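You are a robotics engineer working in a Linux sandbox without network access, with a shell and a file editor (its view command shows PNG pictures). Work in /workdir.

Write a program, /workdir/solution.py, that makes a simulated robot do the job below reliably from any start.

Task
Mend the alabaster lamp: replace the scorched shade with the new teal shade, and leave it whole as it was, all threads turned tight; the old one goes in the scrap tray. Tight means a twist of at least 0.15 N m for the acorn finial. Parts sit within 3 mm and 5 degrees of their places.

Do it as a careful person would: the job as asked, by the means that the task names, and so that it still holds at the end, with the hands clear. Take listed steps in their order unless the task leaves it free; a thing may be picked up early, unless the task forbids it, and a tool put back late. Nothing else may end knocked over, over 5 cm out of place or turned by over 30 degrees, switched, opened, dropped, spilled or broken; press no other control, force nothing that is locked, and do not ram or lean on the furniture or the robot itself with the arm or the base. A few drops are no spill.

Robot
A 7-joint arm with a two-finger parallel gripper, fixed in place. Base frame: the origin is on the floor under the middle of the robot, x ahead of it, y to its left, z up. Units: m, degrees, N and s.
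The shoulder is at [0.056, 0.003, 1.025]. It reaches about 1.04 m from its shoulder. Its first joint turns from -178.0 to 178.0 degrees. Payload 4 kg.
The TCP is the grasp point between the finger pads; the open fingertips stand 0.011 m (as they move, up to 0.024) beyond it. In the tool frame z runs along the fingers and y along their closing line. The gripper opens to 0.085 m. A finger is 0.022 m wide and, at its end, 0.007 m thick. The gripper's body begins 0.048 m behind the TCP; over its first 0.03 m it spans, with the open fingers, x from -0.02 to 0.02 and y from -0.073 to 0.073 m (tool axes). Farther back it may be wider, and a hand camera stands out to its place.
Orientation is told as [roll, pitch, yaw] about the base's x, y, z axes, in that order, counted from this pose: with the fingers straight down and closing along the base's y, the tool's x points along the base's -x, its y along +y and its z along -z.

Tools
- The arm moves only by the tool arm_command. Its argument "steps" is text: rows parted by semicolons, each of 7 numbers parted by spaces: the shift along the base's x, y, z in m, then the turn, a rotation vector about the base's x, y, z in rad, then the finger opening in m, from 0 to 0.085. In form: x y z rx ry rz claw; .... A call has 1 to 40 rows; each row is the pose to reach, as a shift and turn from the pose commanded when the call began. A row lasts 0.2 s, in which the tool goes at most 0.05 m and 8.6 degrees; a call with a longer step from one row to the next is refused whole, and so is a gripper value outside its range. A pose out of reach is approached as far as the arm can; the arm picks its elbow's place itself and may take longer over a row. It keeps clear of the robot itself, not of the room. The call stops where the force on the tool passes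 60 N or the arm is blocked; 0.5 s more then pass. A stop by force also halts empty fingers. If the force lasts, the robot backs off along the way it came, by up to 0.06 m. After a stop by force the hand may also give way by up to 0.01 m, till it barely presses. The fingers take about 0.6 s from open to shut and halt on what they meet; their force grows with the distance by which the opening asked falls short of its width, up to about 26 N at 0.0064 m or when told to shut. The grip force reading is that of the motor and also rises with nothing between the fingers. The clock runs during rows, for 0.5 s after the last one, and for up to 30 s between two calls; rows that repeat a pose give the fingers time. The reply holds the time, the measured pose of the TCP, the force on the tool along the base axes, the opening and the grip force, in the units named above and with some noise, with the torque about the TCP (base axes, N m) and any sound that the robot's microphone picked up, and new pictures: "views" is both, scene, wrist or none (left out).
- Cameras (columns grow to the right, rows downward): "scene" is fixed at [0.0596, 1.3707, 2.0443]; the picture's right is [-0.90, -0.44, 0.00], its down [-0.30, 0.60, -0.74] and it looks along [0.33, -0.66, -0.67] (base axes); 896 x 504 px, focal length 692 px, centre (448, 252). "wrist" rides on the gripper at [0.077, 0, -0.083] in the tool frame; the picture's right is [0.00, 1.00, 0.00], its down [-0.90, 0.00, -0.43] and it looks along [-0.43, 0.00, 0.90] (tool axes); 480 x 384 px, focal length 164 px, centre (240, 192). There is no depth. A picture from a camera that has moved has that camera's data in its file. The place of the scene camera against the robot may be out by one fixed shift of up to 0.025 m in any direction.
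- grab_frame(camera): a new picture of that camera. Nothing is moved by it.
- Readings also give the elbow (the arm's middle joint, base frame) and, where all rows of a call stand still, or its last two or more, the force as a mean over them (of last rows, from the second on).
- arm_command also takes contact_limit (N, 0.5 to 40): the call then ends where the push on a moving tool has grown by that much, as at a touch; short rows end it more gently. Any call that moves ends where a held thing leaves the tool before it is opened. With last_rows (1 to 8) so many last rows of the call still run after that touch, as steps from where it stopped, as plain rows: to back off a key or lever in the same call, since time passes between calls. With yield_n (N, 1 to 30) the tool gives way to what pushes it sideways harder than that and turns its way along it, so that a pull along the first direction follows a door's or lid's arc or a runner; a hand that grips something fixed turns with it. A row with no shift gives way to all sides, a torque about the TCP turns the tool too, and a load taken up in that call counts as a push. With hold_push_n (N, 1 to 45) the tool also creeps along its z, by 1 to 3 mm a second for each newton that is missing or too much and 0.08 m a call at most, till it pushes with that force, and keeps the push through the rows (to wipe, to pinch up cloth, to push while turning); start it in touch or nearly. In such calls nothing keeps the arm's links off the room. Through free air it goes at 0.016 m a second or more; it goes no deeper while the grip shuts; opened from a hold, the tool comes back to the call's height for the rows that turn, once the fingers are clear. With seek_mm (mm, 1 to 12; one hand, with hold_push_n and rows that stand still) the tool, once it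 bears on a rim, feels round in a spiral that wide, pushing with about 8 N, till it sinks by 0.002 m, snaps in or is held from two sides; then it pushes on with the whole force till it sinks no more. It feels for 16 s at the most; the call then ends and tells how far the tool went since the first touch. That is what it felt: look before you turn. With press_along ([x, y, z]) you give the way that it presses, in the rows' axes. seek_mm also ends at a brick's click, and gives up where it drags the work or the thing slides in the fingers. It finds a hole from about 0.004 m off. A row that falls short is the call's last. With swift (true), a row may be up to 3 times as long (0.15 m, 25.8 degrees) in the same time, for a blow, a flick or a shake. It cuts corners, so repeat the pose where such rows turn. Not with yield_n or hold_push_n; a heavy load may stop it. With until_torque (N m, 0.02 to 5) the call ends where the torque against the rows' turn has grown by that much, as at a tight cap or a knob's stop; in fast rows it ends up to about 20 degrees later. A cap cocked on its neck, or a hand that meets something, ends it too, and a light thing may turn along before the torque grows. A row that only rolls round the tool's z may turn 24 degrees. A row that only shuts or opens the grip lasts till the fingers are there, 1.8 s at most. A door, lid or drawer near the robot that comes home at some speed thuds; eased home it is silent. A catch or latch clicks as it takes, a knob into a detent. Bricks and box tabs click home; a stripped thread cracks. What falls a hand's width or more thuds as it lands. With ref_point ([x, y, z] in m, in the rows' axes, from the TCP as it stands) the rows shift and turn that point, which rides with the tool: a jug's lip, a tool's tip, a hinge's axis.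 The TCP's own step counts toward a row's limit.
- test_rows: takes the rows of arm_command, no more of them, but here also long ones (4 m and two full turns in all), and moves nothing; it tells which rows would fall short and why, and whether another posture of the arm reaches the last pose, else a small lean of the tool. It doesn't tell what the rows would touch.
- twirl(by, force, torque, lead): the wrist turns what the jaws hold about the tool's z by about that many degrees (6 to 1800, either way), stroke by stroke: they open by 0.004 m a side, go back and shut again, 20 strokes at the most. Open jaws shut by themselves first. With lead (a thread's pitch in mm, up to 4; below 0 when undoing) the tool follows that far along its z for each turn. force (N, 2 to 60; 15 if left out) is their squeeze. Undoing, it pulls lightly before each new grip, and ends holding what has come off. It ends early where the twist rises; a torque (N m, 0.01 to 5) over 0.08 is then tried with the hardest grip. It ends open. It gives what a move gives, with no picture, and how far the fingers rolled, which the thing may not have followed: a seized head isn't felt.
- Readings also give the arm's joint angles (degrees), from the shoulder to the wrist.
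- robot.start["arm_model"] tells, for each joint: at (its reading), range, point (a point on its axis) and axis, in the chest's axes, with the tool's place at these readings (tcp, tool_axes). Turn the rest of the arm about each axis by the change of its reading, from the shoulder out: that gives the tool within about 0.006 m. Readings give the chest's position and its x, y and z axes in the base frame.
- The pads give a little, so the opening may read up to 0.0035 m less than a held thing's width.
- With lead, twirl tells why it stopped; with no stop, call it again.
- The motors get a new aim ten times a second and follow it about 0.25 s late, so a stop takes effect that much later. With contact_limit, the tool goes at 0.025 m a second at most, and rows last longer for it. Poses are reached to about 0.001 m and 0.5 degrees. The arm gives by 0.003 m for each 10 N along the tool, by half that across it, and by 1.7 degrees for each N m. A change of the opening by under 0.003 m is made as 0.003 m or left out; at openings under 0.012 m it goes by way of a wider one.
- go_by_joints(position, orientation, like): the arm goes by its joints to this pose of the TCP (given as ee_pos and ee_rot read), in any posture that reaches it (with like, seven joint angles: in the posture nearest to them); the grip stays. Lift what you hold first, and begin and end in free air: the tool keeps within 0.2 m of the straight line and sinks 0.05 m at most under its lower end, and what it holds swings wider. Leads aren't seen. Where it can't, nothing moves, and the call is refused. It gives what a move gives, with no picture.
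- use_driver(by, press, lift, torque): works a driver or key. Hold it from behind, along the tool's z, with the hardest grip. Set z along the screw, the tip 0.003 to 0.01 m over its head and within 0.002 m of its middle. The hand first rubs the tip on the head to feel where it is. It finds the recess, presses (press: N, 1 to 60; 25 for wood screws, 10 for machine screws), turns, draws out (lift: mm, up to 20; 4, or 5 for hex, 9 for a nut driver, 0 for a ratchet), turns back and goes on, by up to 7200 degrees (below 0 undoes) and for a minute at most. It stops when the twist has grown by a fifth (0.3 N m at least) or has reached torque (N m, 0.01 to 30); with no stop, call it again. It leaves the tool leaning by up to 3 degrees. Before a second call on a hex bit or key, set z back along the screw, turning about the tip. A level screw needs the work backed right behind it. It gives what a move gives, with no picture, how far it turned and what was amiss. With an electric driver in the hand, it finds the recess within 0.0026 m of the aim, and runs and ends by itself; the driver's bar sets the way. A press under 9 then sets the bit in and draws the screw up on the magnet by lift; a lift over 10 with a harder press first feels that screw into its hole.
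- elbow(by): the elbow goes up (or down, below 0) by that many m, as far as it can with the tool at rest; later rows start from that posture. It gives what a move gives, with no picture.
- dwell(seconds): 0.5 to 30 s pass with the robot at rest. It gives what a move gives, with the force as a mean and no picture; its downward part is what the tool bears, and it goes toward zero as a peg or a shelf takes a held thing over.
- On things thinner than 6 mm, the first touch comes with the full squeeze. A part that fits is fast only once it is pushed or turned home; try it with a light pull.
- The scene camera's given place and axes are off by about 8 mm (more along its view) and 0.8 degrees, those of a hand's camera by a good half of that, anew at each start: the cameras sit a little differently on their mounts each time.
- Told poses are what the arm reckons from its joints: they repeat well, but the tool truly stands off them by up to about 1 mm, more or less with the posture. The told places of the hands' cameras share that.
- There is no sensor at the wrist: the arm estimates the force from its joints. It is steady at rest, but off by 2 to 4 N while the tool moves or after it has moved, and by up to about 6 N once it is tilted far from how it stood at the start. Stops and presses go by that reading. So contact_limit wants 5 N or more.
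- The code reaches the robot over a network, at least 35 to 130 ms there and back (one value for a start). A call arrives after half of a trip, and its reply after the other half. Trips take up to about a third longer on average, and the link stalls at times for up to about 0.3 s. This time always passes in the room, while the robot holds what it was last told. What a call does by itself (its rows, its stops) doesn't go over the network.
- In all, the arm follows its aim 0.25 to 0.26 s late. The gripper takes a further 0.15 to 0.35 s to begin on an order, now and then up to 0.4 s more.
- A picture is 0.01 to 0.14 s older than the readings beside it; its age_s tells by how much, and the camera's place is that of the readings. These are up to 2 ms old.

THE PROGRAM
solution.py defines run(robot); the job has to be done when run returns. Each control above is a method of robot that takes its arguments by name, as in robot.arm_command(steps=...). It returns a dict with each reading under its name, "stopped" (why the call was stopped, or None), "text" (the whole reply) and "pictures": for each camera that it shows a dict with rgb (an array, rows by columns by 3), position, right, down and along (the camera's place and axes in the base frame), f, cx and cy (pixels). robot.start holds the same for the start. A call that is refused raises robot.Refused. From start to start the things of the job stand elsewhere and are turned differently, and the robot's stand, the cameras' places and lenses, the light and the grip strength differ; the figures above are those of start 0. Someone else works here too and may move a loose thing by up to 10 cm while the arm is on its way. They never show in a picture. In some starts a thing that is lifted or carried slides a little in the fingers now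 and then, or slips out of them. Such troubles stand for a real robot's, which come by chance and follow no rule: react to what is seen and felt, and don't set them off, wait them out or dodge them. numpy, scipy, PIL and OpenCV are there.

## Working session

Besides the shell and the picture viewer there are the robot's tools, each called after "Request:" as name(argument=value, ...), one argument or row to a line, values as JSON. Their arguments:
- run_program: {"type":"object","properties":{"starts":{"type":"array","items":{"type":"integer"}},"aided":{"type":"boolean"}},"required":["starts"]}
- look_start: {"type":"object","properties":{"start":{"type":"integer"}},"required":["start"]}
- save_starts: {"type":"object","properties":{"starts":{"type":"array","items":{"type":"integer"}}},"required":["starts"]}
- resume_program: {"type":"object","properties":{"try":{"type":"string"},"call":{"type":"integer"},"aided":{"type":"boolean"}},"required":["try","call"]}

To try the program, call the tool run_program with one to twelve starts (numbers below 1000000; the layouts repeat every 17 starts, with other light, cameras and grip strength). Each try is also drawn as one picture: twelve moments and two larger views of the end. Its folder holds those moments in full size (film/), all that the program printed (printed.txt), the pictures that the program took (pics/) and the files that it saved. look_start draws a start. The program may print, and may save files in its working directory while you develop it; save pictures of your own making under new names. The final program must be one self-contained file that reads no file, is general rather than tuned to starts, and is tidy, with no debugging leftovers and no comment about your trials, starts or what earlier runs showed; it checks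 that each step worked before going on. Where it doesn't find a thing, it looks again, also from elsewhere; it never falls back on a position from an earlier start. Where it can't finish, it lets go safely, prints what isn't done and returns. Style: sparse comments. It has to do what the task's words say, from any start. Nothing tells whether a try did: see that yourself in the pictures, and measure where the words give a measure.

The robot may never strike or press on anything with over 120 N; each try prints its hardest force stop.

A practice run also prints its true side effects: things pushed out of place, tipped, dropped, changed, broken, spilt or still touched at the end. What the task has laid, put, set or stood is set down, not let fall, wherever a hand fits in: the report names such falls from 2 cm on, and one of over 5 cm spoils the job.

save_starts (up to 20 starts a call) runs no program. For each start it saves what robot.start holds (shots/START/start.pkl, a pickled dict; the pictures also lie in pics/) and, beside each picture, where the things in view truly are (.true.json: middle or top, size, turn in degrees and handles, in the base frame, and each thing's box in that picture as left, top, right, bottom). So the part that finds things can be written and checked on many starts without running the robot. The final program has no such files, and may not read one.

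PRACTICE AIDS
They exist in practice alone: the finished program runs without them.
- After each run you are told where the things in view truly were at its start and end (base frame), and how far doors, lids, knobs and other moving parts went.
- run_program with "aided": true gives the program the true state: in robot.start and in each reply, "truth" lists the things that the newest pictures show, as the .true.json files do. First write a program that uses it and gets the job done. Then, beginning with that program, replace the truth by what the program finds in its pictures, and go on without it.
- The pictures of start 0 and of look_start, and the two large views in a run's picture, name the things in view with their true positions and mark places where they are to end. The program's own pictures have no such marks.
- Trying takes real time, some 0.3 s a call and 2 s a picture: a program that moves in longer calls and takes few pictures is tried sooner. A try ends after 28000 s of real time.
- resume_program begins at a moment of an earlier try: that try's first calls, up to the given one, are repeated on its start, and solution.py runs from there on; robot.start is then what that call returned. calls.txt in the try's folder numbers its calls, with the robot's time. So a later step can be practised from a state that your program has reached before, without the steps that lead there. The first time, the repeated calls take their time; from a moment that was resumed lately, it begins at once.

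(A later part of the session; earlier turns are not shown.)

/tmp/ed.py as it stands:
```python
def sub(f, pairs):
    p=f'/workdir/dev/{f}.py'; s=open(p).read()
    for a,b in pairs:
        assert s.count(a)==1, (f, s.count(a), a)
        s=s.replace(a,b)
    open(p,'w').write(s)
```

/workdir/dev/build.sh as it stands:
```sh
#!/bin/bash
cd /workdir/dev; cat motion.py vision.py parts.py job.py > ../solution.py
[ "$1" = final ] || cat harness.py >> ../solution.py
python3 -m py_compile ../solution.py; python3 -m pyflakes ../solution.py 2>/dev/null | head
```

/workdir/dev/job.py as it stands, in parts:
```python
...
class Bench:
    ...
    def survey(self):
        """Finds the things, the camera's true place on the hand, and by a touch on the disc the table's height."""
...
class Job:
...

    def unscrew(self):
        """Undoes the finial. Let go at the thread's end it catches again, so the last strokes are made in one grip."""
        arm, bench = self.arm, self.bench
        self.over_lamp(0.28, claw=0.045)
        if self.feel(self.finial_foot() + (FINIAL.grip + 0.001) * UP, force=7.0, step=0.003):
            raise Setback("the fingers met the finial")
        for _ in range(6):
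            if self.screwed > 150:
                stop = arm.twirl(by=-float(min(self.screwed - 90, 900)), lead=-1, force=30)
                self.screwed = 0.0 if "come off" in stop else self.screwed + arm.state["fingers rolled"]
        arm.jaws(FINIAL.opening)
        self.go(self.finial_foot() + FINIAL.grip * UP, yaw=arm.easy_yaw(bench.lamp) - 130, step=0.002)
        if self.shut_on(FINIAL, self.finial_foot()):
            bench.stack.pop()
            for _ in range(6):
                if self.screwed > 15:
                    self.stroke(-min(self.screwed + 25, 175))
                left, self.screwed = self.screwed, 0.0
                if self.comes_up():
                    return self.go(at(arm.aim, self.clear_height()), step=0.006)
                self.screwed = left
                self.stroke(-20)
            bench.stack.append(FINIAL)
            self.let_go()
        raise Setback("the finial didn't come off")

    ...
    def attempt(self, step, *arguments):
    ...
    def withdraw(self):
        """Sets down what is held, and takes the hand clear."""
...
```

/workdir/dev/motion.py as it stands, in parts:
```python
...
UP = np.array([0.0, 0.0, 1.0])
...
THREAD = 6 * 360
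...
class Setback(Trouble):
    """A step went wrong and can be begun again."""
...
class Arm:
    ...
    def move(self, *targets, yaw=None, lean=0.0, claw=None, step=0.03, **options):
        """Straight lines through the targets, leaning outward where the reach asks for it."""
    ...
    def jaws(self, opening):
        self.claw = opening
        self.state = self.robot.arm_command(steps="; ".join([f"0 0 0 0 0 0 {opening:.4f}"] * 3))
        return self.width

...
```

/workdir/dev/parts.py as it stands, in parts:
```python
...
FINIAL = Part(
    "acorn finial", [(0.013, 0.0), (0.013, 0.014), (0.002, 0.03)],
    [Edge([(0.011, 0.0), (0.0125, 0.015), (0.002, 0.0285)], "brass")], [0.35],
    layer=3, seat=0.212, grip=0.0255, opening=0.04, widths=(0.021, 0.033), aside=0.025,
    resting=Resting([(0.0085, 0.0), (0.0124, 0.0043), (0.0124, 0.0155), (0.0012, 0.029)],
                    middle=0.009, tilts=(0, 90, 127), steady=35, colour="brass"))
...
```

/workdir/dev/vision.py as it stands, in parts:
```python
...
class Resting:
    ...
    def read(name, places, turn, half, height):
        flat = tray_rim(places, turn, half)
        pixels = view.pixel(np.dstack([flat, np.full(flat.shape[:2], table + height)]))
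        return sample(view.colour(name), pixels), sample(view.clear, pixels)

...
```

```bash
cd /workdir/dev; cp final_1.py ../solution.py; cat expJ.py; sed -n 262,520p job.py
```

```text
def run(robot):
    job = Job(robot); bench, arm = job.bench, job.arm
    bench.survey()
    def yaws():
        T = robot.grab_frame(camera='scene')['truth'] + robot.grab_frame(camera='wrist')['truth']
        return [next((int(x['yaw']) for x in T if n in x['name'] and 'centre' in x), None) for n in ('finial', 'scorched')]
    job.over_lamp(0.28, claw=0.045)
    job.feel(job.finial_foot() + (FINIAL.grip + 0.001) * UP, force=7.0, step=0.003)
    out = []
    for torque in (0.16, 0.22, 0.26, 0.3, 0.36):
        stop = arm.twirl(by=20, lead=1, force=30, torque=torque)
        out.append(f"{torque}:{'T' if 'torque' in stop else '-'}{arm.state['fingers rolled']:.0f}{yaws()}")
    print(' '.join(out))
    arm.jaws(FINIAL.opening)
    job.go(job.finial_foot() + FINIAL.grip * UP, yaw=arm.easy_yaw(bench.lamp) - 20, step=0.002)
    arm.jaws(0.0); z = arm.position[2]
    arm.move(arm.aim - 0.004 * UP); f = arm.state['force'][2]
    arm.move(arm.aim, yaw=arm.yaw + 42)
    print('pressed', f, arm.state['force'][2], 'sank', round((z - arm.position[2]) * 1000, 1), yaws())
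    arm.move(arm.aim + 0.004 * UP); arm.jaws(0.045)
    job.go(at(arm.aim, bench.table + 0.28))
        self.check_hold()
        if not arrived:
            raise Setback("the arm was stopped on its way")

    def feel(self, target, force=5.0, step=0.0015, **options):
        """Goes gently; tells whether something was met."""
        met = not self.arm.move(target, step=step, contact_limit=force, **options)
        self.check_hold()
        return met

    def clear_height(self):
        """The least height of the TCP at which the hand and what it holds pass over the stud."""
        part = self.held
        return self.bench.table + STUD_TOP + (part.grip + (0.03 if part.spoked else 0.008) if part else 0.055)

    def travel(self, target, **options):
        """Goes over the lamp's top to a place above target, and down to it."""
        arm = self.arm
        if arm.contorted and not self.held:
            arm.unfold(arm.azimuth(target))
        high = max(self.clear_height(), target[2])
        way = [target]
        if np.linalg.norm((target - arm.aim)[:2]) > 0.03:
            way = [at(arm.aim, max(high, arm.aim[2])), at(target, high), target]
        self.go(*way, step=0.02 if self.held else 0.03, **options)
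        arm.raise_elbow()

    def descend(self, target, **options):
        """Like travel, but feels its way down, for places where something unknown may stand."""
        self.travel(at(target, max(target[2], self.bench.table + 0.285)), **options)
        if self.feel(target, force=8.0, step=0.005, lean=options.get("lean", 0.0)):
            self.go(self.arm.aim + 0.02 * UP, lean=self.arm.lean)

    def hanging(self, yaw=None):
        """From the TCP to the held part's foot."""
        if yaw is None:
            return self.arm.turn.apply(self.offset)
        return Rotation.from_euler("z", yaw, degrees=True).apply(self.offset)

    def shut_on(self, part, foot):
        arm = self.arm
        arm.jaws(0.0)
        if not part.widths[0] <= arm.width <= part.widths[1]:
            arm.jaws(part.opening)
            return False
        self.held, self.offset = part, arm.turn.inv().apply(foot - arm.position)
        self.offset[1] *= arm.lean > 0
        return True

    def let_go(self, rise=0.06):
        arm = self.arm
        arm.jaws(self.held.opening)
        self.held = None
        self.go(arm.aim - rise * arm.axes(arm.aim, arm.yaw, arm.lean)[:, 2], lean=arm.lean, step=0.015)

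    # Taking hold

    def spoke_grips(self, view, pose):
        """Pinches on a shade's spokes as (TCP, yaw, lean), the handiest first."""
        arm = self.arm
        first, clarity = spoke_heading(view, pose)
        if clarity < 8:
            raise Setback("the shade's spokes don't show")
        easy, grips = arm.easy_yaw(pose), []
        for turn in sorted(wrap(first + np.array([0, 120, 240]) - easy), key=abs):
            lean = arm.lean_needed(pose[:3] + at(0.026 * heading(easy + turn), 0.125), 0.985)
            lean = lean and max(lean, 4.0)
            out = 0.026 + 0.008 * np.sin(np.radians(lean))
            p = pose[:3] + tilt_matrix(pose) @ at(out * heading(easy + turn), NEW.grip)
            run, side = heading(easy + turn - arm.easy_yaw(p))
            grips.append((p, arm.easy_yaw(p) + np.degrees(np.arctan2(side, run * np.cos(np.radians(lean)))), lean))
        return grips

    def table_grip(self, view, part, pose):
        if part.spoked:
            return self.spoke_grips(view, pose)[0]
        p = pose[:3] + part.grip * UP
        lean = self.arm.lean_needed(p + 0.03 * UP, 0.985)
        lean = lean and max(lean, 4.0)
        yaw, room = self.bench.roomiest_yaw(p, part, lean, now=True)
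        if room < -0.008:
            raise Mislaid(f"there is no room for the hand at the {part.name}")
        return p + 0.011 * np.sin(np.radians(lean)) * UP, yaw, lean

    def pick(self, part):
        """Takes a part from the table or the tray, looking again up to the last moment. Tells the hand's lean."""
        arm, bench = self.arm, self.bench
        xy = bench.places[part]
        lean = arm.lean_needed(at(xy, bench.table + part.grip + 0.06))
        back = heading(arm.easy_yaw(xy)) * (0.026 * part.spoked + 0.1 * np.sin(np.radians(lean)))
        yaw = arm.easy_yaw(xy) if part.spoked else self.table_grip(None, part, at(xy, bench.table))[1]
        self.travel(at(xy + back, bench.table + (0.19 if part.spoked else 0.15)), yaw=yaw, lean=lean, claw=part.opening)
        view = bench.look()
        pose = bench.find_lying(view, part, 0.25)
        if pose is None:
            self.astray.add(part)
            raise Setback(f"the {part.name} isn't standing where it was")
        if np.linalg.norm(pose[:2] - xy) > 0.04:
            raise Setback(f"the {part.name} has been moved")
        p, yaw, lean = self.table_grip(view, part, pose)
        axis = arm.axes(p, yaw, lean)[:, 2]
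        self.go(at(p - 0.05 * axis, arm.aim[2]), yaw=yaw, lean=lean)
        for depth, leeway in ((0.05, 0.006), (0.0, 0.004)):
            met = self.feel(p - depth * axis, force=7.0, step=0.005 if depth else 0.003, lean=lean)
            seen = None if met else bench.find_lying(bench.look(), part, 0.012)
            if seen is None or np.linalg.norm((hub_of(seen) - hub_of(pose))[:2]) > leeway:
                break
            p, pose = p + hub_of(seen) - hub_of(pose), seen
        else:
            if self.shut_on(part, pose[:3]):
                bench.vacate(part)
                return lean
        if part.resting:
            self.astray.add(part)
        self.go(p - 0.09 * axis, lean=lean)
        raise Setback(f"the {part.name} isn't where it was")

    def fetch(self, part):
        """Gets a part into the upright hand; one that stands too far off is first set down nearer."""
        arm, bench = self.arm, self.bench
        while lean := self.pick(part):
            xy, _ = bench.free_spot(part, (arm.position + self.hanging())[:2])
            floor, turn = arm.aim[2], arm.azimuth(xy) - arm.azimuth(arm.aim)
            goal = xy - Rotation.from_euler("z", turn, degrees=True).apply(self.hanging())[:2]
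            self.go(arm.aim + 0.035 * UP - at(0.03 * heading(arm.azimuth(arm.aim)), 0), lean=lean, step=0.01)
            if self.feel(at(goal, floor + 0.035), force=8.0, step=0.005, yaw=arm.yaw + turn, lean=lean):
                xy = (arm.position + self.hanging())[:2]
            self.feel(at(arm.aim, floor - 0.004), lean=lean)
            bench.places[part] = xy
            self.let_go()
        self.go(arm.aim + 0.03 * UP, step=0.01)

    # What has fallen

    def look_down(self, xy):
        self.travel(at(xy, self.bench.table + 0.29), yaw=self.arm.easy_yaw(xy), claw=OPEN)
        return self.bench.look()

    def study(self, part, place):
        """From three sides: the middle and the axis of the small part that lies at place, or None."""
        arm, bench = self.arm, self.bench
        matches, reliefs = [], []
        for turn in (-95, 95, 175):
            yaw = arm.easy_yaw(place) + turn
            for rise, aside in ((0.07, 0.037), (0.17, 0.06), (0.285, 0.05)):
                p = at(place[:2] - aside * heading(yaw), bench.table + rise)
                p += at(0.1 * np.sin(np.radians(arm.lean_needed(p))) * heading(arm.easy_yaw(p)), 0.0)
                if bench.room(p, part, [yaw], arm.lean_needed(p), now=True)[0] > 0.025:
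                    break
            self.descend(p, yaw=yaw, claw=OPEN)
            view = bench.look()
            match = part.resting.match(view, place)
            if match and match[0].min() < 0.0012:
                place = at(match[1][np.argmin(match[0])], place[2])
                matches.append(match)
                reliefs.append(relief(view, place + 0.009 * UP))
        if matches:
            misfits, middles = (np.array(values) for values in zip(*matches))
            best = np.argmin((misfits ** 2).sum(0))
            if misfits[:, best].mean() < 0.0012 and np.ptp(middles[:, best], axis=0).max() < 0.012:
                overturned = part is ROSETTE and best == 0 and np.median(reliefs) < 0.11
                return middles[:, best].mean(0), -UP if overturned else part.resting.axes[best]
        return None

    def spot(self, part):
        """Where and how a small part lies: its middle, its axis, and the level under it."""
        bench = self.bench
        if DISC in bench.stack and np.linalg.norm(bench.places[part] - bench.lamp) < 0.15:
            foot, scores = search(self.look_down(bench.lamp), part.cues, at(bench.lamp, bench.table + DISC_TOP), 0.06,
                                  lambda places: abs(np.linalg.norm(places - bench.lamp, axis=1) - 0.039) < 0.014)
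            if scores[0] > part.least[0]:
                return foot + 0.005 * UP, UP, foot[2]
        for view in chain([self.look_down(bench.places[part])], bench.overviews()):
            places = bench.glints(view, part)
            bench.note_bare(view)
            for place in places[:3]:
                if found := self.study(part, place):
                    bench.places[part] = found[0][:2]
                    return *found, place[2]
        raise Mislaid(f"the {part.name} is not to be seen")

    def take_fallen(self, part, middle, axis, level):
        """Grips a small part across its axis as far as room and reach allow; one that is upside down, aslant."""
        arm, bench = self.arm, self.bench
        lean = arm.lean_needed(middle + 0.05 * UP, 0.985)
        easy, along = arm.easy_yaw(middle), np.degrees(np.arctan2(-axis[1], -axis[0]))
        yaws = easy + np.arange(-175.0, 176.0, 5.0)
        if axis[2] < -0.9 and level == bench.table and 0.5 < arm.radius(middle) < 0.8 and bench.room(
                at(middle, level + 0.025), part, [easy + UNDERHAND[0]], UNDERHAND[1], now=True)[0] > 0:
            yaws, lean, merit = [easy + UNDERHAND[0]], UNDERHAND[1], [1.0]
        elif level > bench.table + 0.1:
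            out = middle[:2] - bench.lamp
            merit = -abs(wrap(yaws - np.degrees(np.arctan2(out[1], out[0])), 180)) - 0.01 * abs(yaws - easy)
        else:
            room = bench.room(at(middle, level + 0.025), part, yaws, lean, now=True)
            askew = (abs(wrap(yaws - along, 180)) + 0.12 * abs(wrap(yaws - along))) * (abs(axis[2]) < 0.9)
            strain = 0.01 * abs(yaws - easy) + 20 * np.maximum(abs(yaws - easy) * lean / 30 - 45, 0)
            merit = 5000 * np.minimum(room, 0.006) + 20000 * np.minimum(room, 0.0) - askew - strain
            if room[np.argmax(merit)] < -0.02:
                raise Mislaid(f"there is no room for the hand at the {part.name}")
        yaw = yaws[np.argmax(merit)]
        axes = arm.axes(middle, yaw, lean)
        clearance = abs(axes[2]) @ [0.011, part.opening / 2 + 0.007, tip_length(part.opening)] + 0.0015
        depth = min((middle[2] - level - clearance) / axes[2, 2], 0.023 - 0.011 * np.tan(np.radians(lean)))
        p = at(middle - depth * axes[:, 2], level + clearance)
        self.descend(p - 0.04 * axes[:, 2], yaw=yaw, lean=lean, claw=part.opening)
        self.feel(p, force=6.0, lean=lean)
        if not self.shut_on(part, middle):
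            self.go(at(p - 0.1 * axes[:, 2], level + 0.1), lean=lean)
            raise Setback(f"the fingers missed the {part.name}")

    def stand_up(self, part):
        """Brings a small part on to its foot on the open table; one that lies is tipped up by leaning the hand."""
        arm, bench = self.arm, self.bench
        for _ in range(8):
            middle, axis, level = self.spot(part)
            if axis[2] > 0.9 and level == bench.table and not bench.is_hemmed_in(part):
                return
            xy, yaw = bench.free_spot(part, bench.lamp, roomy=True)
            self.take_fallen(part, middle, axis, level)
            forward, sideways, down = axis @ arm.turn.as_matrix() @ FLIP
            tilt = np.degrees(np.arctan2(forward, -down)) % 360
            tips = abs(sideways) < 0.6 and 45 < tilt < 170
            lean = 0.0 if not tips else LOW_LEAN if tilt < LOW_LEAN + part.resting.steady else min(tilt - 90, LOW_LEAN)
            self.go(at(arm.aim, arm.aim[2] + 0.04), lean=arm.lean, step=0.01)
            self.travel(at(xy, bench.table + 0.1), yaw=yaw + 175 * (forward < -0.5))
            self.go(at(xy, bench.table + 0.06), lean=lean)
            self.feel(at(xy, bench.table + 0.015), lean=lean)
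            bench.places[part] = xy
            self.let_go()
            self.go(at(arm.aim, bench.table + 0.17))
        raise Mislaid(f"the {part.name} can't be stood upright")

    def lift_off_foot(self, part):
        """If a shade has fallen round the lamp's foot, lifts it by the spoke farthest from the harp."""
        arm, bench = self.arm, self.bench
        view = self.look_down(bench.lamp + 0.12 * heading(arm.easy_yaw(bench.lamp)))
        foot, scores = search(view, part.cues, at(bench.lamp, bench.table + 0.004), 0.035)
        if scores[0] < 0.35 or scores[2] < part.least[2]:
            return False
        out = foot[:2] - bench.lamp
        spoke = np.degrees(np.arctan2(out[1], out[0]))
        for rise in (0.275, 0.2):
            yaw = arm.easy_yaw(foot) + np.clip(wrap(spoke + 180 - arm.easy_yaw(foot)), -172, 172)
            self.descend(at(foot[:2] + 0.04 * heading(spoke), bench.table + rise), yaw=yaw, claw=part.opening)
            view = bench.look()
            pose = find_top(view, foot)
            if pose is None:
                raise Setback(f"the {part.name}'s spokes don't show")
            foot, spoke = pose[:3], spoke + wrap(spoke_heading(view, pose)[0] - spoke, 120)
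        p = foot + tilt_matrix(pose) @ at(0.037 * heading(spoke), part.grip)
        if not self.feel(at(p, arm.aim[2])) and not self.feel(p, force=7.0, step=0.003) and self.shut_on(part, foot):
            free = bench.lamp + 0.03 * heading(spoke) - self.hanging()[:2]
            if not any(self.feel(way, force=10.0, step=0.003) for way in (
                    p + 0.015 * UP, at(free, p[2] + 0.04), at(free, self.clear_height()))):
                del bench.places[part]
                return True
            self.put_down()
        self.go(at(arm.aim, bench.table + 0.275), step=0.01)
```

```bash
cd /workdir/dev; cat parts.py; cat harness.py; ls /workdir; ls /workdir/tries 2>/dev/null | tail -20
```

```text
class Part:
    """Heights count from the part's foot; seat is that foot's height over the table when it is on the lamp.

    rings are (radius, height); it counts as seen where each of its cues scores more than least."""

    def __init__(self, name, rings, cues, least, layer, seat, grip, opening, widths, aside, resting=None):
        self.name, self.rings, self.cues, self.least = name, np.array(rings), cues, np.array(least)
        self.edges = [cue for cue in cues if isinstance(cue, Edge)]
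        self.layer, self.seat = layer, seat
        self.grip, self.opening, self.widths, self.aside = grip, opening, widths, aside
        self.radius = self.rings[:, 0].max()
        self.spoked, self.resting = self.radius > 0.06, resting


SHADE_RINGS = [(0.0825, 0.0), (0.0553, 0.094), (0.0113, 0.104)]
SKIRT = Edge(SHADE_RINGS[:2], "solid", 48)
HUB = Edge([(0.0113, 0.094), (0.0113, 0.104)], "brass")
RIM = [Edge([(0.0553, 0.092), (0.0553, 0.094)], "warm", 48), Edge([(0.0513, 0.0925)], "cool", 48)]
SADDLE = Edge([(0.0115, 0.178), (0.0115, 0.18)], "brass")
PLATE = Edge([(0.049, 0.0), (0.049, 0.003)], "white", 72)
LAMP_TOP = [PLATE, Edge([(0.0825, -0.104), (0.0553, -0.012)], "solid"),
            Edge([(0.0167, 0.012), (0.0125, 0.036)], "metal", 18)]

FINIAL = Part(
    "acorn finial", [(0.013, 0.0), (0.013, 0.014), (0.002, 0.03)],
    [Edge([(0.011, 0.0), (0.0125, 0.015), (0.002, 0.0285)], "brass")], [0.35],
    layer=3, seat=0.212, grip=0.0255, opening=0.04, widths=(0.021, 0.033), aside=0.025,
    resting=Resting([(0.0085, 0.0), (0.0124, 0.0043), (0.0124, 0.0155), (0.0012, 0.029)],
                    middle=0.009, tilts=(0, 90, 127), steady=35, colour="brass"))
ROSETTE = Part(
    "copper rosette", [(0.017, 0.0), (0.017, 0.01)], [Edge([(0.0167, 0.0), (0.0167, 0.0063)], "copper")], [0.5],
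    layer=2, seat=0.202, grip=0.025, opening=0.046, widths=(0.028, 0.037), aside=0.025,
    resting=Resting([(0.0167, 0.0), (0.0167, 0.0063), (0.004, 0.01)],
                    middle=0.003, tilts=(0, 90), steady=77, colour="copper"))
DISC = Part(
    "diffuser disc", [(0.049, 0.0), (0.049, 0.003), (0.011, 0.012)],
    [Edge(PLATE.rings, "white", 72, full=0.25), Edge([(0.0035, 0.012)], "dark", 16), Band("bare", 0.055, 0.0, 0)],
    [0.72, 0.3, 0.7],
    layer=1, seat=0.19, grip=0.0275, opening=0.038, widths=(0.018, 0.025), aside=0.07)
OLD = Part(
    "scorched shade", SHADE_RINGS, [SKIRT, HUB, Band("warm", 0.07, 0.043, 74)], [0.2, 0.25, 0.4],
    layer=0, seat=0.086, grip=0.094, opening=0.018, widths=(0.0015, 0.007), aside=0.0)
NEW = Part(
    "teal shade", SHADE_RINGS, [SKIRT, HUB, Band("teal", 0.07, 0.043, 74)], [0.2, 0.25, 0.25],
    layer=0, seat=0.086, grip=0.094, opening=0.018, widths=(0.0015, 0.007), aside=0.01)

LAMP_RINGS = np.array([(0.084, 0.0), (0.084, 0.086), (0.056, 0.18), (0.05, 0.195), (0.017, 0.245)])
BARE_LAMP_RINGS = np.array([(0.05, 0.0), (0.05, 0.16), (0.012, 0.22)])
RIM_POST = np.array([(0.012, 0.0), (0.012, 0.03)])
# The hand and wrist as balls (x, y, z, radius) in the tool's frame.
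HAND = np.array([(x, side * y, z, r) for side in (-1, 1) for x, y, z, r in (
    (0, 0.028, 0.01, 0.013), (0, 0.036, -0.02, 0.02), (0, 0.05, -0.065, 0.025), (0.07, 0.025, -0.1, 0.035))]
    + [(0, 0, -z, 0.05) for z in (0.11, 0.16, 0.21, 0.26)])
NUDGES = sorted((i * heading(0) + j * heading(60) for i in range(-3, 4) for j in range(-3, 4)), key=np.linalg.norm)


import pickle, sys, traceback
_run = run
def run(robot):
    LOG = []; out = open('trace.txt', 'w'); ctx = {}
    def tag(): 
        return '>'.join(f.name for f in traceback.extract_stack() if f.name in TAGS)
    TAGS = {'survey','overviews','pick','fetch','over_lamp','unscrew','take_off','set_down','lay_aside','scrap','put_on','screw','withdraw','feel','shut_on','let_go','seek','check_seat','inspect','comes_up','stroke','is_on','stand_up','regain','study','take_fallen','spot','scrapped','lift_off_foot'}
    class R:
        start = robot.start; Refused = robot.Refused
        def __getattr__(s, n):
            f = getattr(robot, n)
            def g(**k):
                r = f(**k); j = ctx.get('job')
                if n == 'grab_frame':
                    T = {x['name']: x for x in r.get('truth', [])}
                    LOG.append((f"{ctx.get('part','')}:{tag()}", {a: b for a, b in j.arm.state.items() if a not in ('pictures', 'truth')}, dict(r, mount=j.bench.mount.copy(), table=j.bench.table, lamp=j.bench.lamp, offset=j.offset.copy())))
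                    ctx['T'] = T
                    print(f"  pic {len(LOG)-1} {tag()}", file=out)
                else:
                    print(f"{r['time']:.0f} {ctx.get('part','')}:{tag()} {n if n!='arm_command' else ''} {r['ee_pos']} {r['ee_rot']} w{r['grip_width']} F{r['force']} {(r['stopped'] or '')[:70]} {r.get('heard') or ''} {r.get('fingers rolled','')}", file=out)
                out.flush(); return r
            return g
    oi = Job.__init__
    def init(s, r): oi(s, r); ctx['job'] = s
    Job.__init__ = init
    def truth(name):
        for k, x in ctx.get('T', {}).items():
            if name in k and 'centre' in x: return x
    def spy(cls, name, say):
        o = getattr(cls, name)
        def f(s, *a, **k):
            if name in ('remove', 'fit'): ctx['part'] = name[0] + a[0].name.split()[-1][:4] + ('O' if a[0] is OLD else '')
            if name == 'discard': ctx['part'] = 'rshadO'
            r = o(s, *a, **k)
            if say: print(f"    {name}: {say(s, r, *a)}", file=out)
            return r
        setattr(cls, name, f)
    mm = lambda v: np.round(np.array(v) * 1000, 1).tolist()
    def vs(name, xy):
        t = truth(name); return f" err{mm(np.array(xy[:2]) - t['centre'][:2])} tilt{t.get('tilt')}" if t else ''
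    spy(Job, 'remove', None); spy(Job, 'fit', None); spy(Job, 'discard', None); spy(Job, 'lift_off_foot', lambda s, r, p: r)
    spy(Bench, 'survey', lambda s, r: f"table {s.table:.4f} mount {mm(s.mount)} lamp {mm(s.lamp)} tray {s.tray} teal {s.places[NEW]}")
    spy(Bench, 'find_lying', lambda s, r, v, p, *a: f"{p.name} " + ('None' if r is None else f"{mm(r[:3])} tilt {np.degrees(r[3:]).round(1)}" + vs(p.name, r)))
    spy(Bench, 'free_spot', lambda s, r, p, *a: f"{p.name} {mm(r[0]-s.lamp)} yaw {r[1]:.0f}")
    spy(Job, 'fix_lamp', lambda s, r, *a: f"{r} {mm(s.bench.lamp)}" + vs('base', s.bench.lamp))
    spy(Job, 'fix_held', lambda s, r, *a: f"{r} offset {mm(s.offset)}" + vs(s.held.name, s.arm.position + s.hanging()))
    spy(Job, 'is_on', lambda s, r, p, x, y: f"{r} short {x*1000:.1f}")
    spy(Job, 'sits', lambda s, r, v, p: f"{p.name} {r}")
    spy(Job, 'study', lambda s, r, p, q: f"{p.name} at {mm(q)} " + ('None' if r is None else f"{mm(r[0])} axis {r[1].round(2)}") + f" truth {(truth(p.name) or {}).get('centre')} {(truth(p.name) or {}).get('tilt')}")
    try: _run(R())
    finally:
        pickle.dump(LOG, open('log.pkl', 'wb')); out.close()
__pycache__
dev
pics
runs
shots
solution.py
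start0
```

```bash
cd /workdir/dev; cat > /tmp/e1.py <<'EOF'
exec(open('/tmp/ed.py').read())
sub('job',[('''    def unscrew(self):
''','''    def loosen(self):
        """Starts the tight finial while bearing down on it, so that the lamp doesn't turn along."""
        arm = self.arm
        arm.jaws(0.0)
        arm.move(arm.aim - 0.004 * UP)
        arm.move(arm.aim, yaw=arm.yaw + 49)
        arm.move(arm.aim + 0.004 * UP)
        self.screwed -= 35

    def unscrew(self):
'''),
('''            raise Setback("the fingers met the finial")
''','''            raise Setback("the fingers met the finial")
        if self.screwed >= THREAD:
            self.loosen()
''')])
EOF
python3 /tmp/e1.py
cat > expK.py <<'EOF'


def run(robot):
    job = Job(robot); bench, arm = job.bench, job.arm
    bench.survey()
    def yaws():
        T = robot.grab_frame(camera='scene')['truth'] + robot.grab_frame(camera='wrist')['truth']
        return [next((int(x['yaw']) for x in T if n in x['name'] and 'centre' in x), None) for n in ('finial', 'scorched')]
    out = [str(yaws())]
    ol, om = job.loosen, arm.move
    def loosen():
        def mv(*a, **k):
            r = om(*a, **k); out.append(f"F{arm.state['force'][2]:.0f}"); return r
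        arm.move = mv; ol(); arm.move = om
        out.append(f"loosened {yaws()}")
    job.loosen = loosen
    ot = arm.twirl
    def tw(**k):
        r = ot(**k); out.append(f"tw{arm.state['fingers rolled']:.0f}{yaws()}{r[:20]}"); return r
    arm.twirl = tw
    oc = job.comes_up
    def cu(*a):
        r = oc(*a); out.append(f"up{r:d}"); return r
    job.comes_up = cu
    job.attempt(job.remove, FINIAL)
    print(' '.join(out), yaws())
    job.withdraw()
EOF
cat motion.py vision.py parts.py job.py expK.py > ../solution.py; python3 -m py_compile ../solution.py; ls ../runs | tail -5; ls ../runs/038* | head -20
```

```text
039_start1001
039_start1005
039_start1006
039_start1007
039_start116
../runs/038_start1001:
calls.txt
film
film.png
pics
printed.txt
solution.py

../runs/038_start1002:
calls.txt
film
film.png
pics
printed.txt
solution.py

../runs/038_start1003:
calls.txt
film
film.png
```

Request:
run_program(
  starts=[1005,1001,1002,1003,1004,1006],
  aided=true,
)

```text
start 1005: the program ran to its end; ended at 293 s after 56 calls; force stops 0; side effects: none; picture: runs/040_start1005/film.png
truly, at the start (base frame, m): new teal shade middle [0.735, 0.466, 0.792], turned 157.0 degrees; diffuser disc middle [0.67, 0.15, 0.936], turned -90.0 degrees; copper rosette middle [0.67, 0.15, 0.947], turned -90.0 degrees; acorn finial middle [0.67, 0.15, 0.967], turned -90.0 degrees; scorched shade middle [0.67, 0.151, 0.878], turned -90.0 degrees; scrap tray top [0.65, -0.17, 0.743], turned -90.0 degrees
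truly, at the end (base frame, m): new teal shade middle [0.735, 0.466, 0.792], turned 157.0 degrees; diffuser disc middle [0.67, 0.15, 0.936], turned -90.0 degrees; copper rosette middle [0.67, 0.15, 0.947], turned -90.0 degrees; acorn finial middle [0.57, 0.02, 0.755], turned -142.0 degrees; scorched shade middle [0.67, 0.151, 0.878], turned -90.0 degrees; scrap tray top [0.65, -0.17, 0.743], turned -90.0 degrees; pygmy bulb middle [0.67, 0.15, 0.859], turned -90.0 degrees
[-90, -90] F5 F5 F-0 loosened [-41, -90] tw-840[81, -90] tw-720[90, -90] tw-475[-154, -90] up1 [-142, -90]

start 1001: the program ran to its end; ended at 290 s after 55 calls; force stops 0; side effects: none; picture: runs/040_start1001/film.png
truly, at the start (base frame, m): new teal shade middle [0.634, 0.387, 0.792], turned -87.0 degrees; diffuser disc middle [0.72, 0.05, 0.936], turned -90.0 degrees; copper rosette middle [0.72, 0.05, 0.947], turned -90.0 degrees; acorn finial middle [0.72, 0.05, 0.967], turned -90.0 degrees; scorched shade middle [0.72, 0.051, 0.878], turned -90.0 degrees; scrap tray top [0.7, -0.27, 0.743], turned -90.0 degrees
truly, at the end (base frame, m): new teal shade middle [0.634, 0.387, 0.792], turned -87.0 degrees; diffuser disc middle [0.719, 0.05, 0.936], turned -90.0 degrees; copper rosette middle [0.719, 0.05, 0.947], turned -90.0 degrees; acorn finial middle [0.7, 0.21, 0.755], turned 14.0 degrees; scorched shade middle [0.719, 0.051, 0.878], turned -90.0 degrees; scrap tray top [0.7, -0.27, 0.743], turned -90.0 degrees; pygmy bulb middle [0.72, 0.05, 0.859], turned -90.0 degrees
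[-90, -90] F5 F5 F0 loosened [-39, -90] tw-830[72, -90] tw-720[73, -90] tw-485[-162, -90] up1 [14, -90]

start 1002: the program ran to its end; ended at 287 s after 55 calls; force stops 0; side effects: none; picture: runs/040_start1002/film.png
truly, at the start (base frame, m): new teal shade middle [0.586, 0.328, 0.792], turned -117.0 degrees; diffuser disc middle [0.57, 0.05, 0.936], turned -90.0 degrees; copper rosette middle [0.57, 0.05, 0.947], turned -90.0 degrees; acorn finial middle [0.57, 0.05, 0.967], turned -90.0 degrees; scorched shade middle [0.57, 0.051, 0.878], turned -90.0 degrees; scrap tray top [0.55, -0.27, 0.743], turned -90.0 degrees; pygmy bulb middle [0.57, 0.05, 0.859], turned -90.0 degrees; scrap tray middle [0.55, -0.27, 0.755], turned -90.0 degrees; alabaster lamp base middle [0.57, 0.05, 0.85], turned -90.0 degrees
truly, at the end (base frame, m): new teal shade middle [0.586, 0.328, 0.792], turned -117.0 degrees; diffuser disc middle [0.568, 0.049, 0.936], turned -88.0 degrees; copper rosette middle [0.568, 0.05, 0.947], turned -89.0 degrees; acorn finial middle [0.67, -0.079, 0.755], turned -121.0 degrees; scorched shade middle [0.568, 0.05, 0.878], turned -90.0 degrees; scrap tray top [0.55, -0.27, 0.743], turned -90.0 degrees; alabaster lamp base middle [0.568, 0.05, 0.85], turned -90.0 degrees
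[-90, -90] F8 F7 F1 loosened [-40, -90] tw-870[112, -90] tw-720[114, -90] tw-445[-161, -90] up1 [-121, -90]

start 1003: the program ran to its end; ended at 285 s after 55 calls; force stops 0; side effects: none; picture: runs/040_start1003/film.png
truly, at the start (base frame, m): new teal shade middle [0.655, 0.508, 0.792], turned 167.0 degrees; diffuser disc middle [0.62, 0.2, 0.936], turned -90.0 degrees; copper rosette middle [0.62, 0.2, 0.947], turned -90.0 degrees; acorn finial middle [0.62, 0.2, 0.967], turned -90.0 degrees; scorched shade middle [0.62, 0.201, 0.878], turned -90.0 degrees; scrap tray top [0.6, -0.12, 0.743], turned -90.0 degrees; pygmy bulb middle [0.62, 0.2, 0.859], turned -90.0 degrees
truly, at the end (base frame, m): new teal shade middle [0.655, 0.508, 0.792], turned 167.0 degrees; diffuser disc middle [0.619, 0.2, 0.936], turned -90.0 degrees; copper rosette middle [0.619, 0.2, 0.947], turned -90.0 degrees; acorn finial middle [0.699, 0.07, 0.755], turned -107.0 degrees; scorched shade middle [0.619, 0.201, 0.878], turned -90.0 degrees; scrap tray top [0.6, -0.12, 0.743], turned -90.0 degrees; pygmy bulb middle [0.62, 0.2, 0.859], turned -90.0 degrees
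[-90, -90] F6 F6 F1 loosened [-41, -90] tw-840[79, -90] tw-730[89, -90] tw-465[-166, -90] up1 [-107, -90]

start 1004: the program ran to its end; ended at 286 s after 55 calls; force stops 0; side effects: none; picture: runs/040_start1004/film.png
truly, at the start (base frame, m): new teal shade middle [0.515, 0.488, 0.792], turned -60.0 degrees; diffuser disc middle [0.57, 0.2, 0.936], turned -90.0 degrees; copper rosette middle [0.57, 0.2, 0.947], turned -90.0 degrees; acorn finial middle [0.57, 0.2, 0.967], turned -90.0 degrees; scorched shade middle [0.57, 0.201, 0.878], turned -90.0 degrees; scrap tray top [0.55, -0.12, 0.743], turned -90.0 degrees; pygmy bulb middle [0.57, 0.2, 0.859], turned -90.0 degrees; scrap tray middle [0.55, -0.12, 0.755], turned -90.0 degrees; alabaster lamp base middle [0.57, 0.2, 0.85], turned -90.0 degrees
truly, at the end (base frame, m): new teal shade middle [0.515, 0.488, 0.792], turned -60.0 degrees; diffuser disc middle [0.571, 0.2, 0.936], turned -90.0 degrees; copper rosette middle [0.571, 0.2, 0.947], turned -90.0 degrees; acorn finial middle [0.66, 0.068, 0.755], turned -121.0 degrees; scorched shade middle [0.571, 0.201, 0.878], turned -90.0 degrees; scrap tray top [0.55, -0.12, 0.743], turned -90.0 degrees; pygmy bulb middle [0.57, 0.2, 0.859], turned -90.0 degrees; alabaster lamp base middle [0.57, 0.2, 0.85], turned -90.0 degrees
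[-90, -90] F8 F7 F3 loosened [-41, -90] tw-860[98, -90] tw-720[98, -90] tw-455[-167, -90] up1 [-121, -90]

start 1006: the program ran to its end; ended at 287 s after 55 calls; force stops 0; side effects: none; picture: runs/040_start1006/film.png
truly, at the start (base frame, m): new teal shade middle [0.623, 0.249, 0.792], turned -42.0 degrees; diffuser disc middle [0.62, 0.0, 0.936], turned -90.0 degrees; copper rosette middle [0.62, 0.0, 0.947], turned -90.0 degrees; acorn finial middle [0.62, 0.0, 0.967], turned -90.0 degrees; scorched shade middle [0.62, 0.001, 0.878], turned -90.0 degrees; scrap tray top [0.6, -0.32, 0.743], turned -90.0 degrees; pygmy bulb middle [0.62, 0.0, 0.859], turned -90.0 degrees
truly, at the end (base frame, m): new teal shade middle [0.623, 0.249, 0.792], turned -42.0 degrees; diffuser disc middle [0.62, 0.0, 0.936], turned -90.0 degrees; copper rosette middle [0.62, 0.0, 0.947], turned -90.0 degrees; acorn finial middle [0.731, -0.12, 0.755], turned -114.0 degrees; scorched shade middle [0.62, 0.001, 0.878], turned -90.0 degrees; scrap tray top [0.6, -0.32, 0.743], turned -90.0 degrees; pygmy bulb middle [0.62, 0.0, 0.859], turned -90.0 degrees; alabaster lamp base middle [0.62, 0.0, 0.85], turned -90.0 degrees
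[-90, -90] F6 F6 F1 loosened [-41, -90] tw-850[89, -90] tw-720[89, -90] tw-465[-166, -90] up1 [-114, -90]
```

```bash
cd /workdir/dev; cat > /tmp/e2.py <<'EOF'
exec(open('/tmp/ed.py').read())
sub('job',[('yaw=arm.yaw + 49)','yaw=arm.yaw + 45)'),('self.screwed -= 35','self.screwed -= 45')])
EOF
python3 /tmp/e2.py; ./build.sh final; cp ../solution.py final_2.py; diff final_1.py final_2.py; awk 'length>120' ../solution.py | wc -l; grep -n -i -E "truth|open\(|pickle|trial|start [0-9]" ../solution.py
```

```text
1191a1192,1200
>     def loosen(self):
>         """Starts the tight finial while bearing down on it, so that the lamp doesn't turn along."""
>         arm = self.arm
>         arm.jaws(0.0)
>         arm.move(arm.aim - 0.004 * UP)
>         arm.move(arm.aim, yaw=arm.yaw + 45)
>         arm.move(arm.aim + 0.004 * UP)
>         self.screwed -= 45
> 
1197a1207,1208
>         if self.screwed >= THREAD:
>             self.loosen()
0
```

Request:
run_program(
  starts=[2001,2002,2003,2004,2005,2006,2007,2008,2009,2010],
)

```text
start 2001: the program ran to its end; ended at 727 s after 163 calls; force stops 0; side effects: none; picture: runs/041_start2001/film.png
truly, at the start (base frame, m): new teal shade middle [0.549, 0.412, 0.792], turned -178.0 degrees; diffuser disc middle [0.57, 0.05, 0.936], turned -90.0 degrees; copper rosette middle [0.57, 0.05, 0.947], turned -90.0 degrees; acorn finial middle [0.57, 0.05, 0.967], turned -90.0 degrees; scorched shade middle [0.57, 0.051, 0.878], turned -90.0 degrees; scrap tray top [0.55, -0.27, 0.743], turned -90.0 degrees; pygmy bulb middle [0.57, 0.05, 0.859], turned -90.0 degrees; alabaster lamp base middle [0.57, 0.05, 0.85], turned -90.0 degrees
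truly, at the end (base frame, m): new teal shade middle [0.57, 0.049, 0.878], turned 150.0 degrees; diffuser disc middle [0.569, 0.05, 0.936], turned -87.0 degrees; copper rosette middle [0.569, 0.049, 0.947], turned -96.0 degrees; acorn finial middle [0.569, 0.049, 0.967], turned -54.0 degrees; scorched shade middle [0.549, -0.261, 0.796], turned -125.0 degrees; scrap tray top [0.55, -0.27, 0.743], turned -90.0 degrees; pygmy bulb middle [0.569, 0.049, 0.859], turned -90.0 degrees; alabaster lamp base middle [0.569, 0.049, 0.85], turned -90.0 degrees
The lamp is mended.

start 2002: the program ran to its end; ended at 764 s after 177 calls; force stops 0; side effects: none; picture: runs/041_start2002/film.png
truly, at the start (base frame, m): new teal shade middle [0.692, 0.408, 0.792], turned 82.0 degrees; diffuser disc middle [0.67, 0.15, 0.936], turned -90.0 degrees; copper rosette middle [0.67, 0.15, 0.947], turned -90.0 degrees; acorn finial middle [0.67, 0.15, 0.967], turned -90.0 degrees; scorched shade middle [0.67, 0.151, 0.878], turned -90.0 degrees; scrap tray top [0.65, -0.17, 0.743], turned -90.0 degrees
truly, at the end (base frame, m): new teal shade middle [0.67, 0.149, 0.878], turned 31.0 degrees; diffuser disc middle [0.671, 0.15, 0.936], turned -89.0 degrees; copper rosette middle [0.671, 0.151, 0.947], turned -99.0 degrees; acorn finial middle [0.671, 0.15, 0.967], turned -52.0 degrees; scorched shade middle [0.652, -0.16, 0.796], turned -120.0 degrees; scrap tray top [0.65, -0.17, 0.743], turned -90.0 degrees; pygmy bulb middle [0.671, 0.15, 0.859], turned -90.0 degrees
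The lamp is mended.

start 2003: the program ran to its end; ended at 750 s after 172 calls; force stops 0; side effects: none; picture: runs/041_start2003/film.png
truly, at the start (base frame, m): new teal shade middle [0.574, 0.445, 0.792], turned 77.0 degrees; diffuser disc middle [0.57, 0.15, 0.936], turned -90.0 degrees; copper rosette middle [0.57, 0.15, 0.947], turned -90.0 degrees; acorn finial middle [0.57, 0.15, 0.967], turned -90.0 degrees; scorched shade middle [0.57, 0.151, 0.878], turned -90.0 degrees; scrap tray top [0.55, -0.17, 0.743], turned -90.0 degrees; pygmy bulb middle [0.57, 0.15, 0.859], turned -90.0 degrees; alabaster lamp base middle [0.57, 0.15, 0.85], turned -90.0 degrees
truly, at the end (base frame, m): new teal shade middle [0.569, 0.151, 0.878], turned 30.0 degrees; diffuser disc middle [0.571, 0.15, 0.936], turned -89.0 degrees; copper rosette middle [0.571, 0.151, 0.947], turned -86.0 degrees; acorn finial middle [0.57, 0.15, 0.967], turned -53.0 degrees; scorched shade middle [0.55, -0.163, 0.796], turned -127.0 degrees; scrap tray top [0.55, -0.17, 0.743], turned -90.0 degrees; pygmy bulb middle [0.57, 0.15, 0.859], turned -90.0 degrees; alabaster lamp base middle [0.57, 0.15, 0.85], turned -90.0 degrees
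The lamp is mended.

start 2004: the program ran to its end; ended at 774 s after 179 calls; force stops 0; side effects: none; picture: runs/041_start2004/film.png
truly, at the start (base frame, m): new teal shade middle [0.634, 0.387, 0.792], turned -87.0 degrees; diffuser disc middle [0.72, 0.05, 0.936], turned -90.0 degrees; copper rosette middle [0.72, 0.05, 0.947], turned -90.0 degrees; acorn finial middle [0.72, 0.05, 0.967], turned -90.0 degrees; scorched shade middle [0.72, 0.051, 0.878], turned -90.0 degrees; scrap tray top [0.7, -0.27, 0.743], turned -90.0 degrees; pygmy bulb middle [0.72, 0.05, 0.859], turned -90.0 degrees
truly, at the end (base frame, m): new teal shade middle [0.721, 0.048, 0.878], turned 51.0 degrees; diffuser disc middle [0.722, 0.049, 0.936], turned 161.0 degrees; copper rosette middle [0.722, 0.049, 0.947], turned 125.0 degrees; acorn finial middle [0.722, 0.05, 0.967], turned -63.0 degrees; scorched shade middle [0.7, -0.263, 0.796], turned -118.0 degrees
The lamp is mended.

start 2005: the program ran to its end; ended at 735 s after 163 calls; force stops 0; side effects: none; picture: runs/041_start2005/film.png
truly, at the start (base frame, m): new teal shade middle [0.586, 0.328, 0.792], turned -117.0 degrees; diffuser disc middle [0.57, 0.05, 0.936], turned -90.0 degrees; copper rosette middle [0.57, 0.05, 0.947], turned -90.0 degrees; acorn finial middle [0.57, 0.05, 0.967], turned -90.0 degrees; scorched shade middle [0.57, 0.051, 0.878], turned -90.0 degrees; scrap tray top [0.55, -0.27, 0.743], turned -90.0 degrees; pygmy bulb middle [0.57, 0.05, 0.859], turned -90.0 degrees; scrap tray middle [0.55, -0.27, 0.755], turned -90.0 degrees
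truly, at the end (base frame, m): new teal shade middle [0.571, 0.052, 0.878], turned 146.0 degrees; diffuser disc middle [0.57, 0.052, 0.936], turned -104.0 degrees; copper rosette middle [0.569, 0.053, 0.947], turned -94.0 degrees; acorn finial middle [0.57, 0.053, 0.967], turned -118.0 degrees; scorched shade middle [0.545, -0.258, 0.796], turned -125.0 degrees; scrap tray top [0.55, -0.27, 0.743], turned -90.0 degrees; pygmy bulb middle [0.57, 0.053, 0.859], turned -95.0 degrees; alabaster lamp base middle [0.57, 0.053, 0.85], turned -95.0 degrees
The lamp is mended.

start 2006: the program ran to its end; ended at 776 s after 183 calls; force stops 0; side effects: none; picture: runs/041_start2006/film.png
truly, at the start (base frame, m): new teal shade middle [0.655, 0.508, 0.792], turned 167.0 degrees; diffuser disc middle [0.62, 0.2, 0.936], turned -90.0 degrees; copper rosette middle [0.62, 0.2, 0.947], turned -90.0 degrees; acorn finial middle [0.62, 0.2, 0.967], turned -90.0 degrees; scorched shade middle [0.62, 0.201, 0.878], turned -90.0 degrees; scrap tray top [0.6, -0.12, 0.743], turned -90.0 degrees; pygmy bulb middle [0.62, 0.2, 0.859], turned -90.0 degrees
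truly, at the end (base frame, m): new teal shade middle [0.621, 0.2, 0.878], turned 150.0 degrees; diffuser disc middle [0.621, 0.2, 0.936], turned -82.0 degrees; copper rosette middle [0.621, 0.201, 0.947], turned -79.0 degrees; acorn finial middle [0.62, 0.2, 0.967], turned -71.0 degrees; scorched shade middle [0.601, -0.119, 0.796], turned -124.0 degrees; pygmy bulb middle [0.62, 0.2, 0.859], turned -91.0 degrees; alabaster lamp base middle [0.62, 0.2, 0.85], turned -91.0 degrees
The lamp is mended.

start 2007: the program ran to its end; ended at 750 s after 169 calls; force stops 0; side effects: none; picture: runs/041_start2007/film.png
truly, at the start (base frame, m): new teal shade middle [0.515, 0.488, 0.792], turned -60.0 degrees; diffuser disc middle [0.57, 0.2, 0.936], turned -90.0 degrees; copper rosette middle [0.57, 0.2, 0.947], turned -90.0 degrees; acorn finial middle [0.57, 0.2, 0.967], turned -90.0 degrees; scorched shade middle [0.57, 0.201, 0.878], turned -90.0 degrees; scrap tray top [0.55, -0.12, 0.743], turned -90.0 degrees; pygmy bulb middle [0.57, 0.2, 0.859], turned -90.0 degrees; alabaster lamp base middle [0.57, 0.2, 0.85], turned -90.0 degrees
truly, at the end (base frame, m): new teal shade middle [0.568, 0.197, 0.878], turned -92.0 degrees; diffuser disc middle [0.569, 0.196, 0.936], turned -92.0 degrees; copper rosette middle [0.569, 0.196, 0.947], turned -69.0 degrees; acorn finial middle [0.569, 0.197, 0.967], turned -77.0 degrees; scorched shade middle [0.544, -0.113, 0.796], turned -127.0 degrees; scrap tray top [0.55, -0.12, 0.743], turned -90.0 degrees; pygmy bulb middle [0.569, 0.197, 0.859], turned -92.0 degrees; alabaster lamp base middle [0.569, 0.197, 0.85], turned -92.0 degrees
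The lamp is mended.

start 2008: the program ran to its end; ended at 780 s after 177 calls; force stops 0; side effects: none; picture: runs/041_start2008/film.png
truly, at the start (base frame, m): new teal shade middle [0.735, 0.466, 0.792], turned 157.0 degrees; diffuser disc middle [0.67, 0.15, 0.936], turned -90.0 degrees; copper rosette middle [0.67, 0.15, 0.947], turned -90.0 degrees; acorn finial middle [0.67, 0.15, 0.967], turned -90.0 degrees; scorched shade middle [0.67, 0.151, 0.878], turned -90.0 degrees; scrap tray top [0.65, -0.17, 0.743], turned -90.0 degrees; pygmy bulb middle [0.67, 0.15, 0.859], turned -90.0 degrees
truly, at the end (base frame, m): new teal shade middle [0.671, 0.149, 0.878], turned 151.0 degrees; diffuser disc middle [0.67, 0.15, 0.936], turned -84.0 degrees; copper rosette middle [0.67, 0.15, 0.947], turned -90.0 degrees; acorn finial middle [0.67, 0.15, 0.967], turned -43.0 degrees; scorched shade middle [0.647, -0.163, 0.796], turned -120.0 degrees; scrap tray top [0.65, -0.17, 0.743], turned -90.0 degrees; pygmy bulb middle [0.67, 0.15, 0.859], turned -91.0 degrees
The lamp is mended.

start 2009: the program ran to its end; ended at 880 s after 224 calls; force stops 0; side effects: none; picture: runs/041_start2009/film.png
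truly, at the start (base frame, m): new teal shade middle [0.623, 0.249, 0.792], turned -42.0 degrees; diffuser disc middle [0.62, 0.0, 0.936], turned -90.0 degrees; copper rosette middle [0.62, 0.0, 0.947], turned -90.0 degrees; acorn finial middle [0.62, 0.0, 0.967], turned -90.0 degrees; scorched shade middle [0.62, 0.001, 0.878], turned -90.0 degrees; scrap tray top [0.6, -0.32, 0.743], turned -90.0 degrees; pygmy bulb middle [0.62, 0.0, 0.859], turned -90.0 degrees; alabaster lamp base middle [0.62, 0.0, 0.85], turned -90.0 degrees
truly, at the end (base frame, m): new teal shade middle [0.62, 0.002, 0.878], turned -91.0 degrees; diffuser disc middle [0.62, 0.001, 0.936], turned -143.0 degrees; copper rosette middle [0.621, 0.002, 0.947], turned -92.0 degrees; acorn finial middle [0.621, 0.002, 0.967], turned -77.0 degrees; scorched shade middle [0.598, -0.304, 0.796], turned -120.0 degrees; scrap tray top [0.6, -0.32, 0.743], turned -90.0 degrees; alabaster lamp base middle [0.621, 0.002, 0.85], turned -91.0 degrees
Trying again: the diffuser disc isn't where it was.
Trying again: the diffuser disc has been moved.
Taking the shade off again: there is no room for the hand at the diffuser disc.
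The lamp is mended.

start 2010: the program ran to its end; ended at 834 s after 207 calls; force stops 0; side effects: none; picture: runs/041_start2010/film.png
truly, at the start (base frame, m): new teal shade middle [0.637, 0.495, 0.792], turned -27.0 degrees; diffuser disc middle [0.67, 0.2, 0.936], turned -90.0 degrees; copper rosette middle [0.67, 0.2, 0.947], turned -90.0 degrees; acorn finial middle [0.67, 0.2, 0.967], turned -90.0 degrees; scorched shade middle [0.67, 0.201, 0.878], turned -90.0 degrees; scrap tray top [0.65, -0.12, 0.743], turned -90.0 degrees
truly, at the end (base frame, m): new teal shade middle [0.668, 0.2, 0.878], turned -90.0 degrees; diffuser disc middle [0.668, 0.2, 0.936], turned -84.0 degrees; copper rosette middle [0.668, 0.199, 0.947], turned -90.0 degrees; acorn finial middle [0.669, 0.199, 0.967], turned -55.0 degrees; scorched shade middle [0.648, -0.117, 0.796], turned -121.0 degrees; scrap tray top [0.65, -0.12, 0.743], turned -90.0 degrees; pygmy bulb middle [0.669, 0.199, 0.859], turned -90.0 degrees
Trying again: the teal shade isn't where it was.
The lamp is mended.
```

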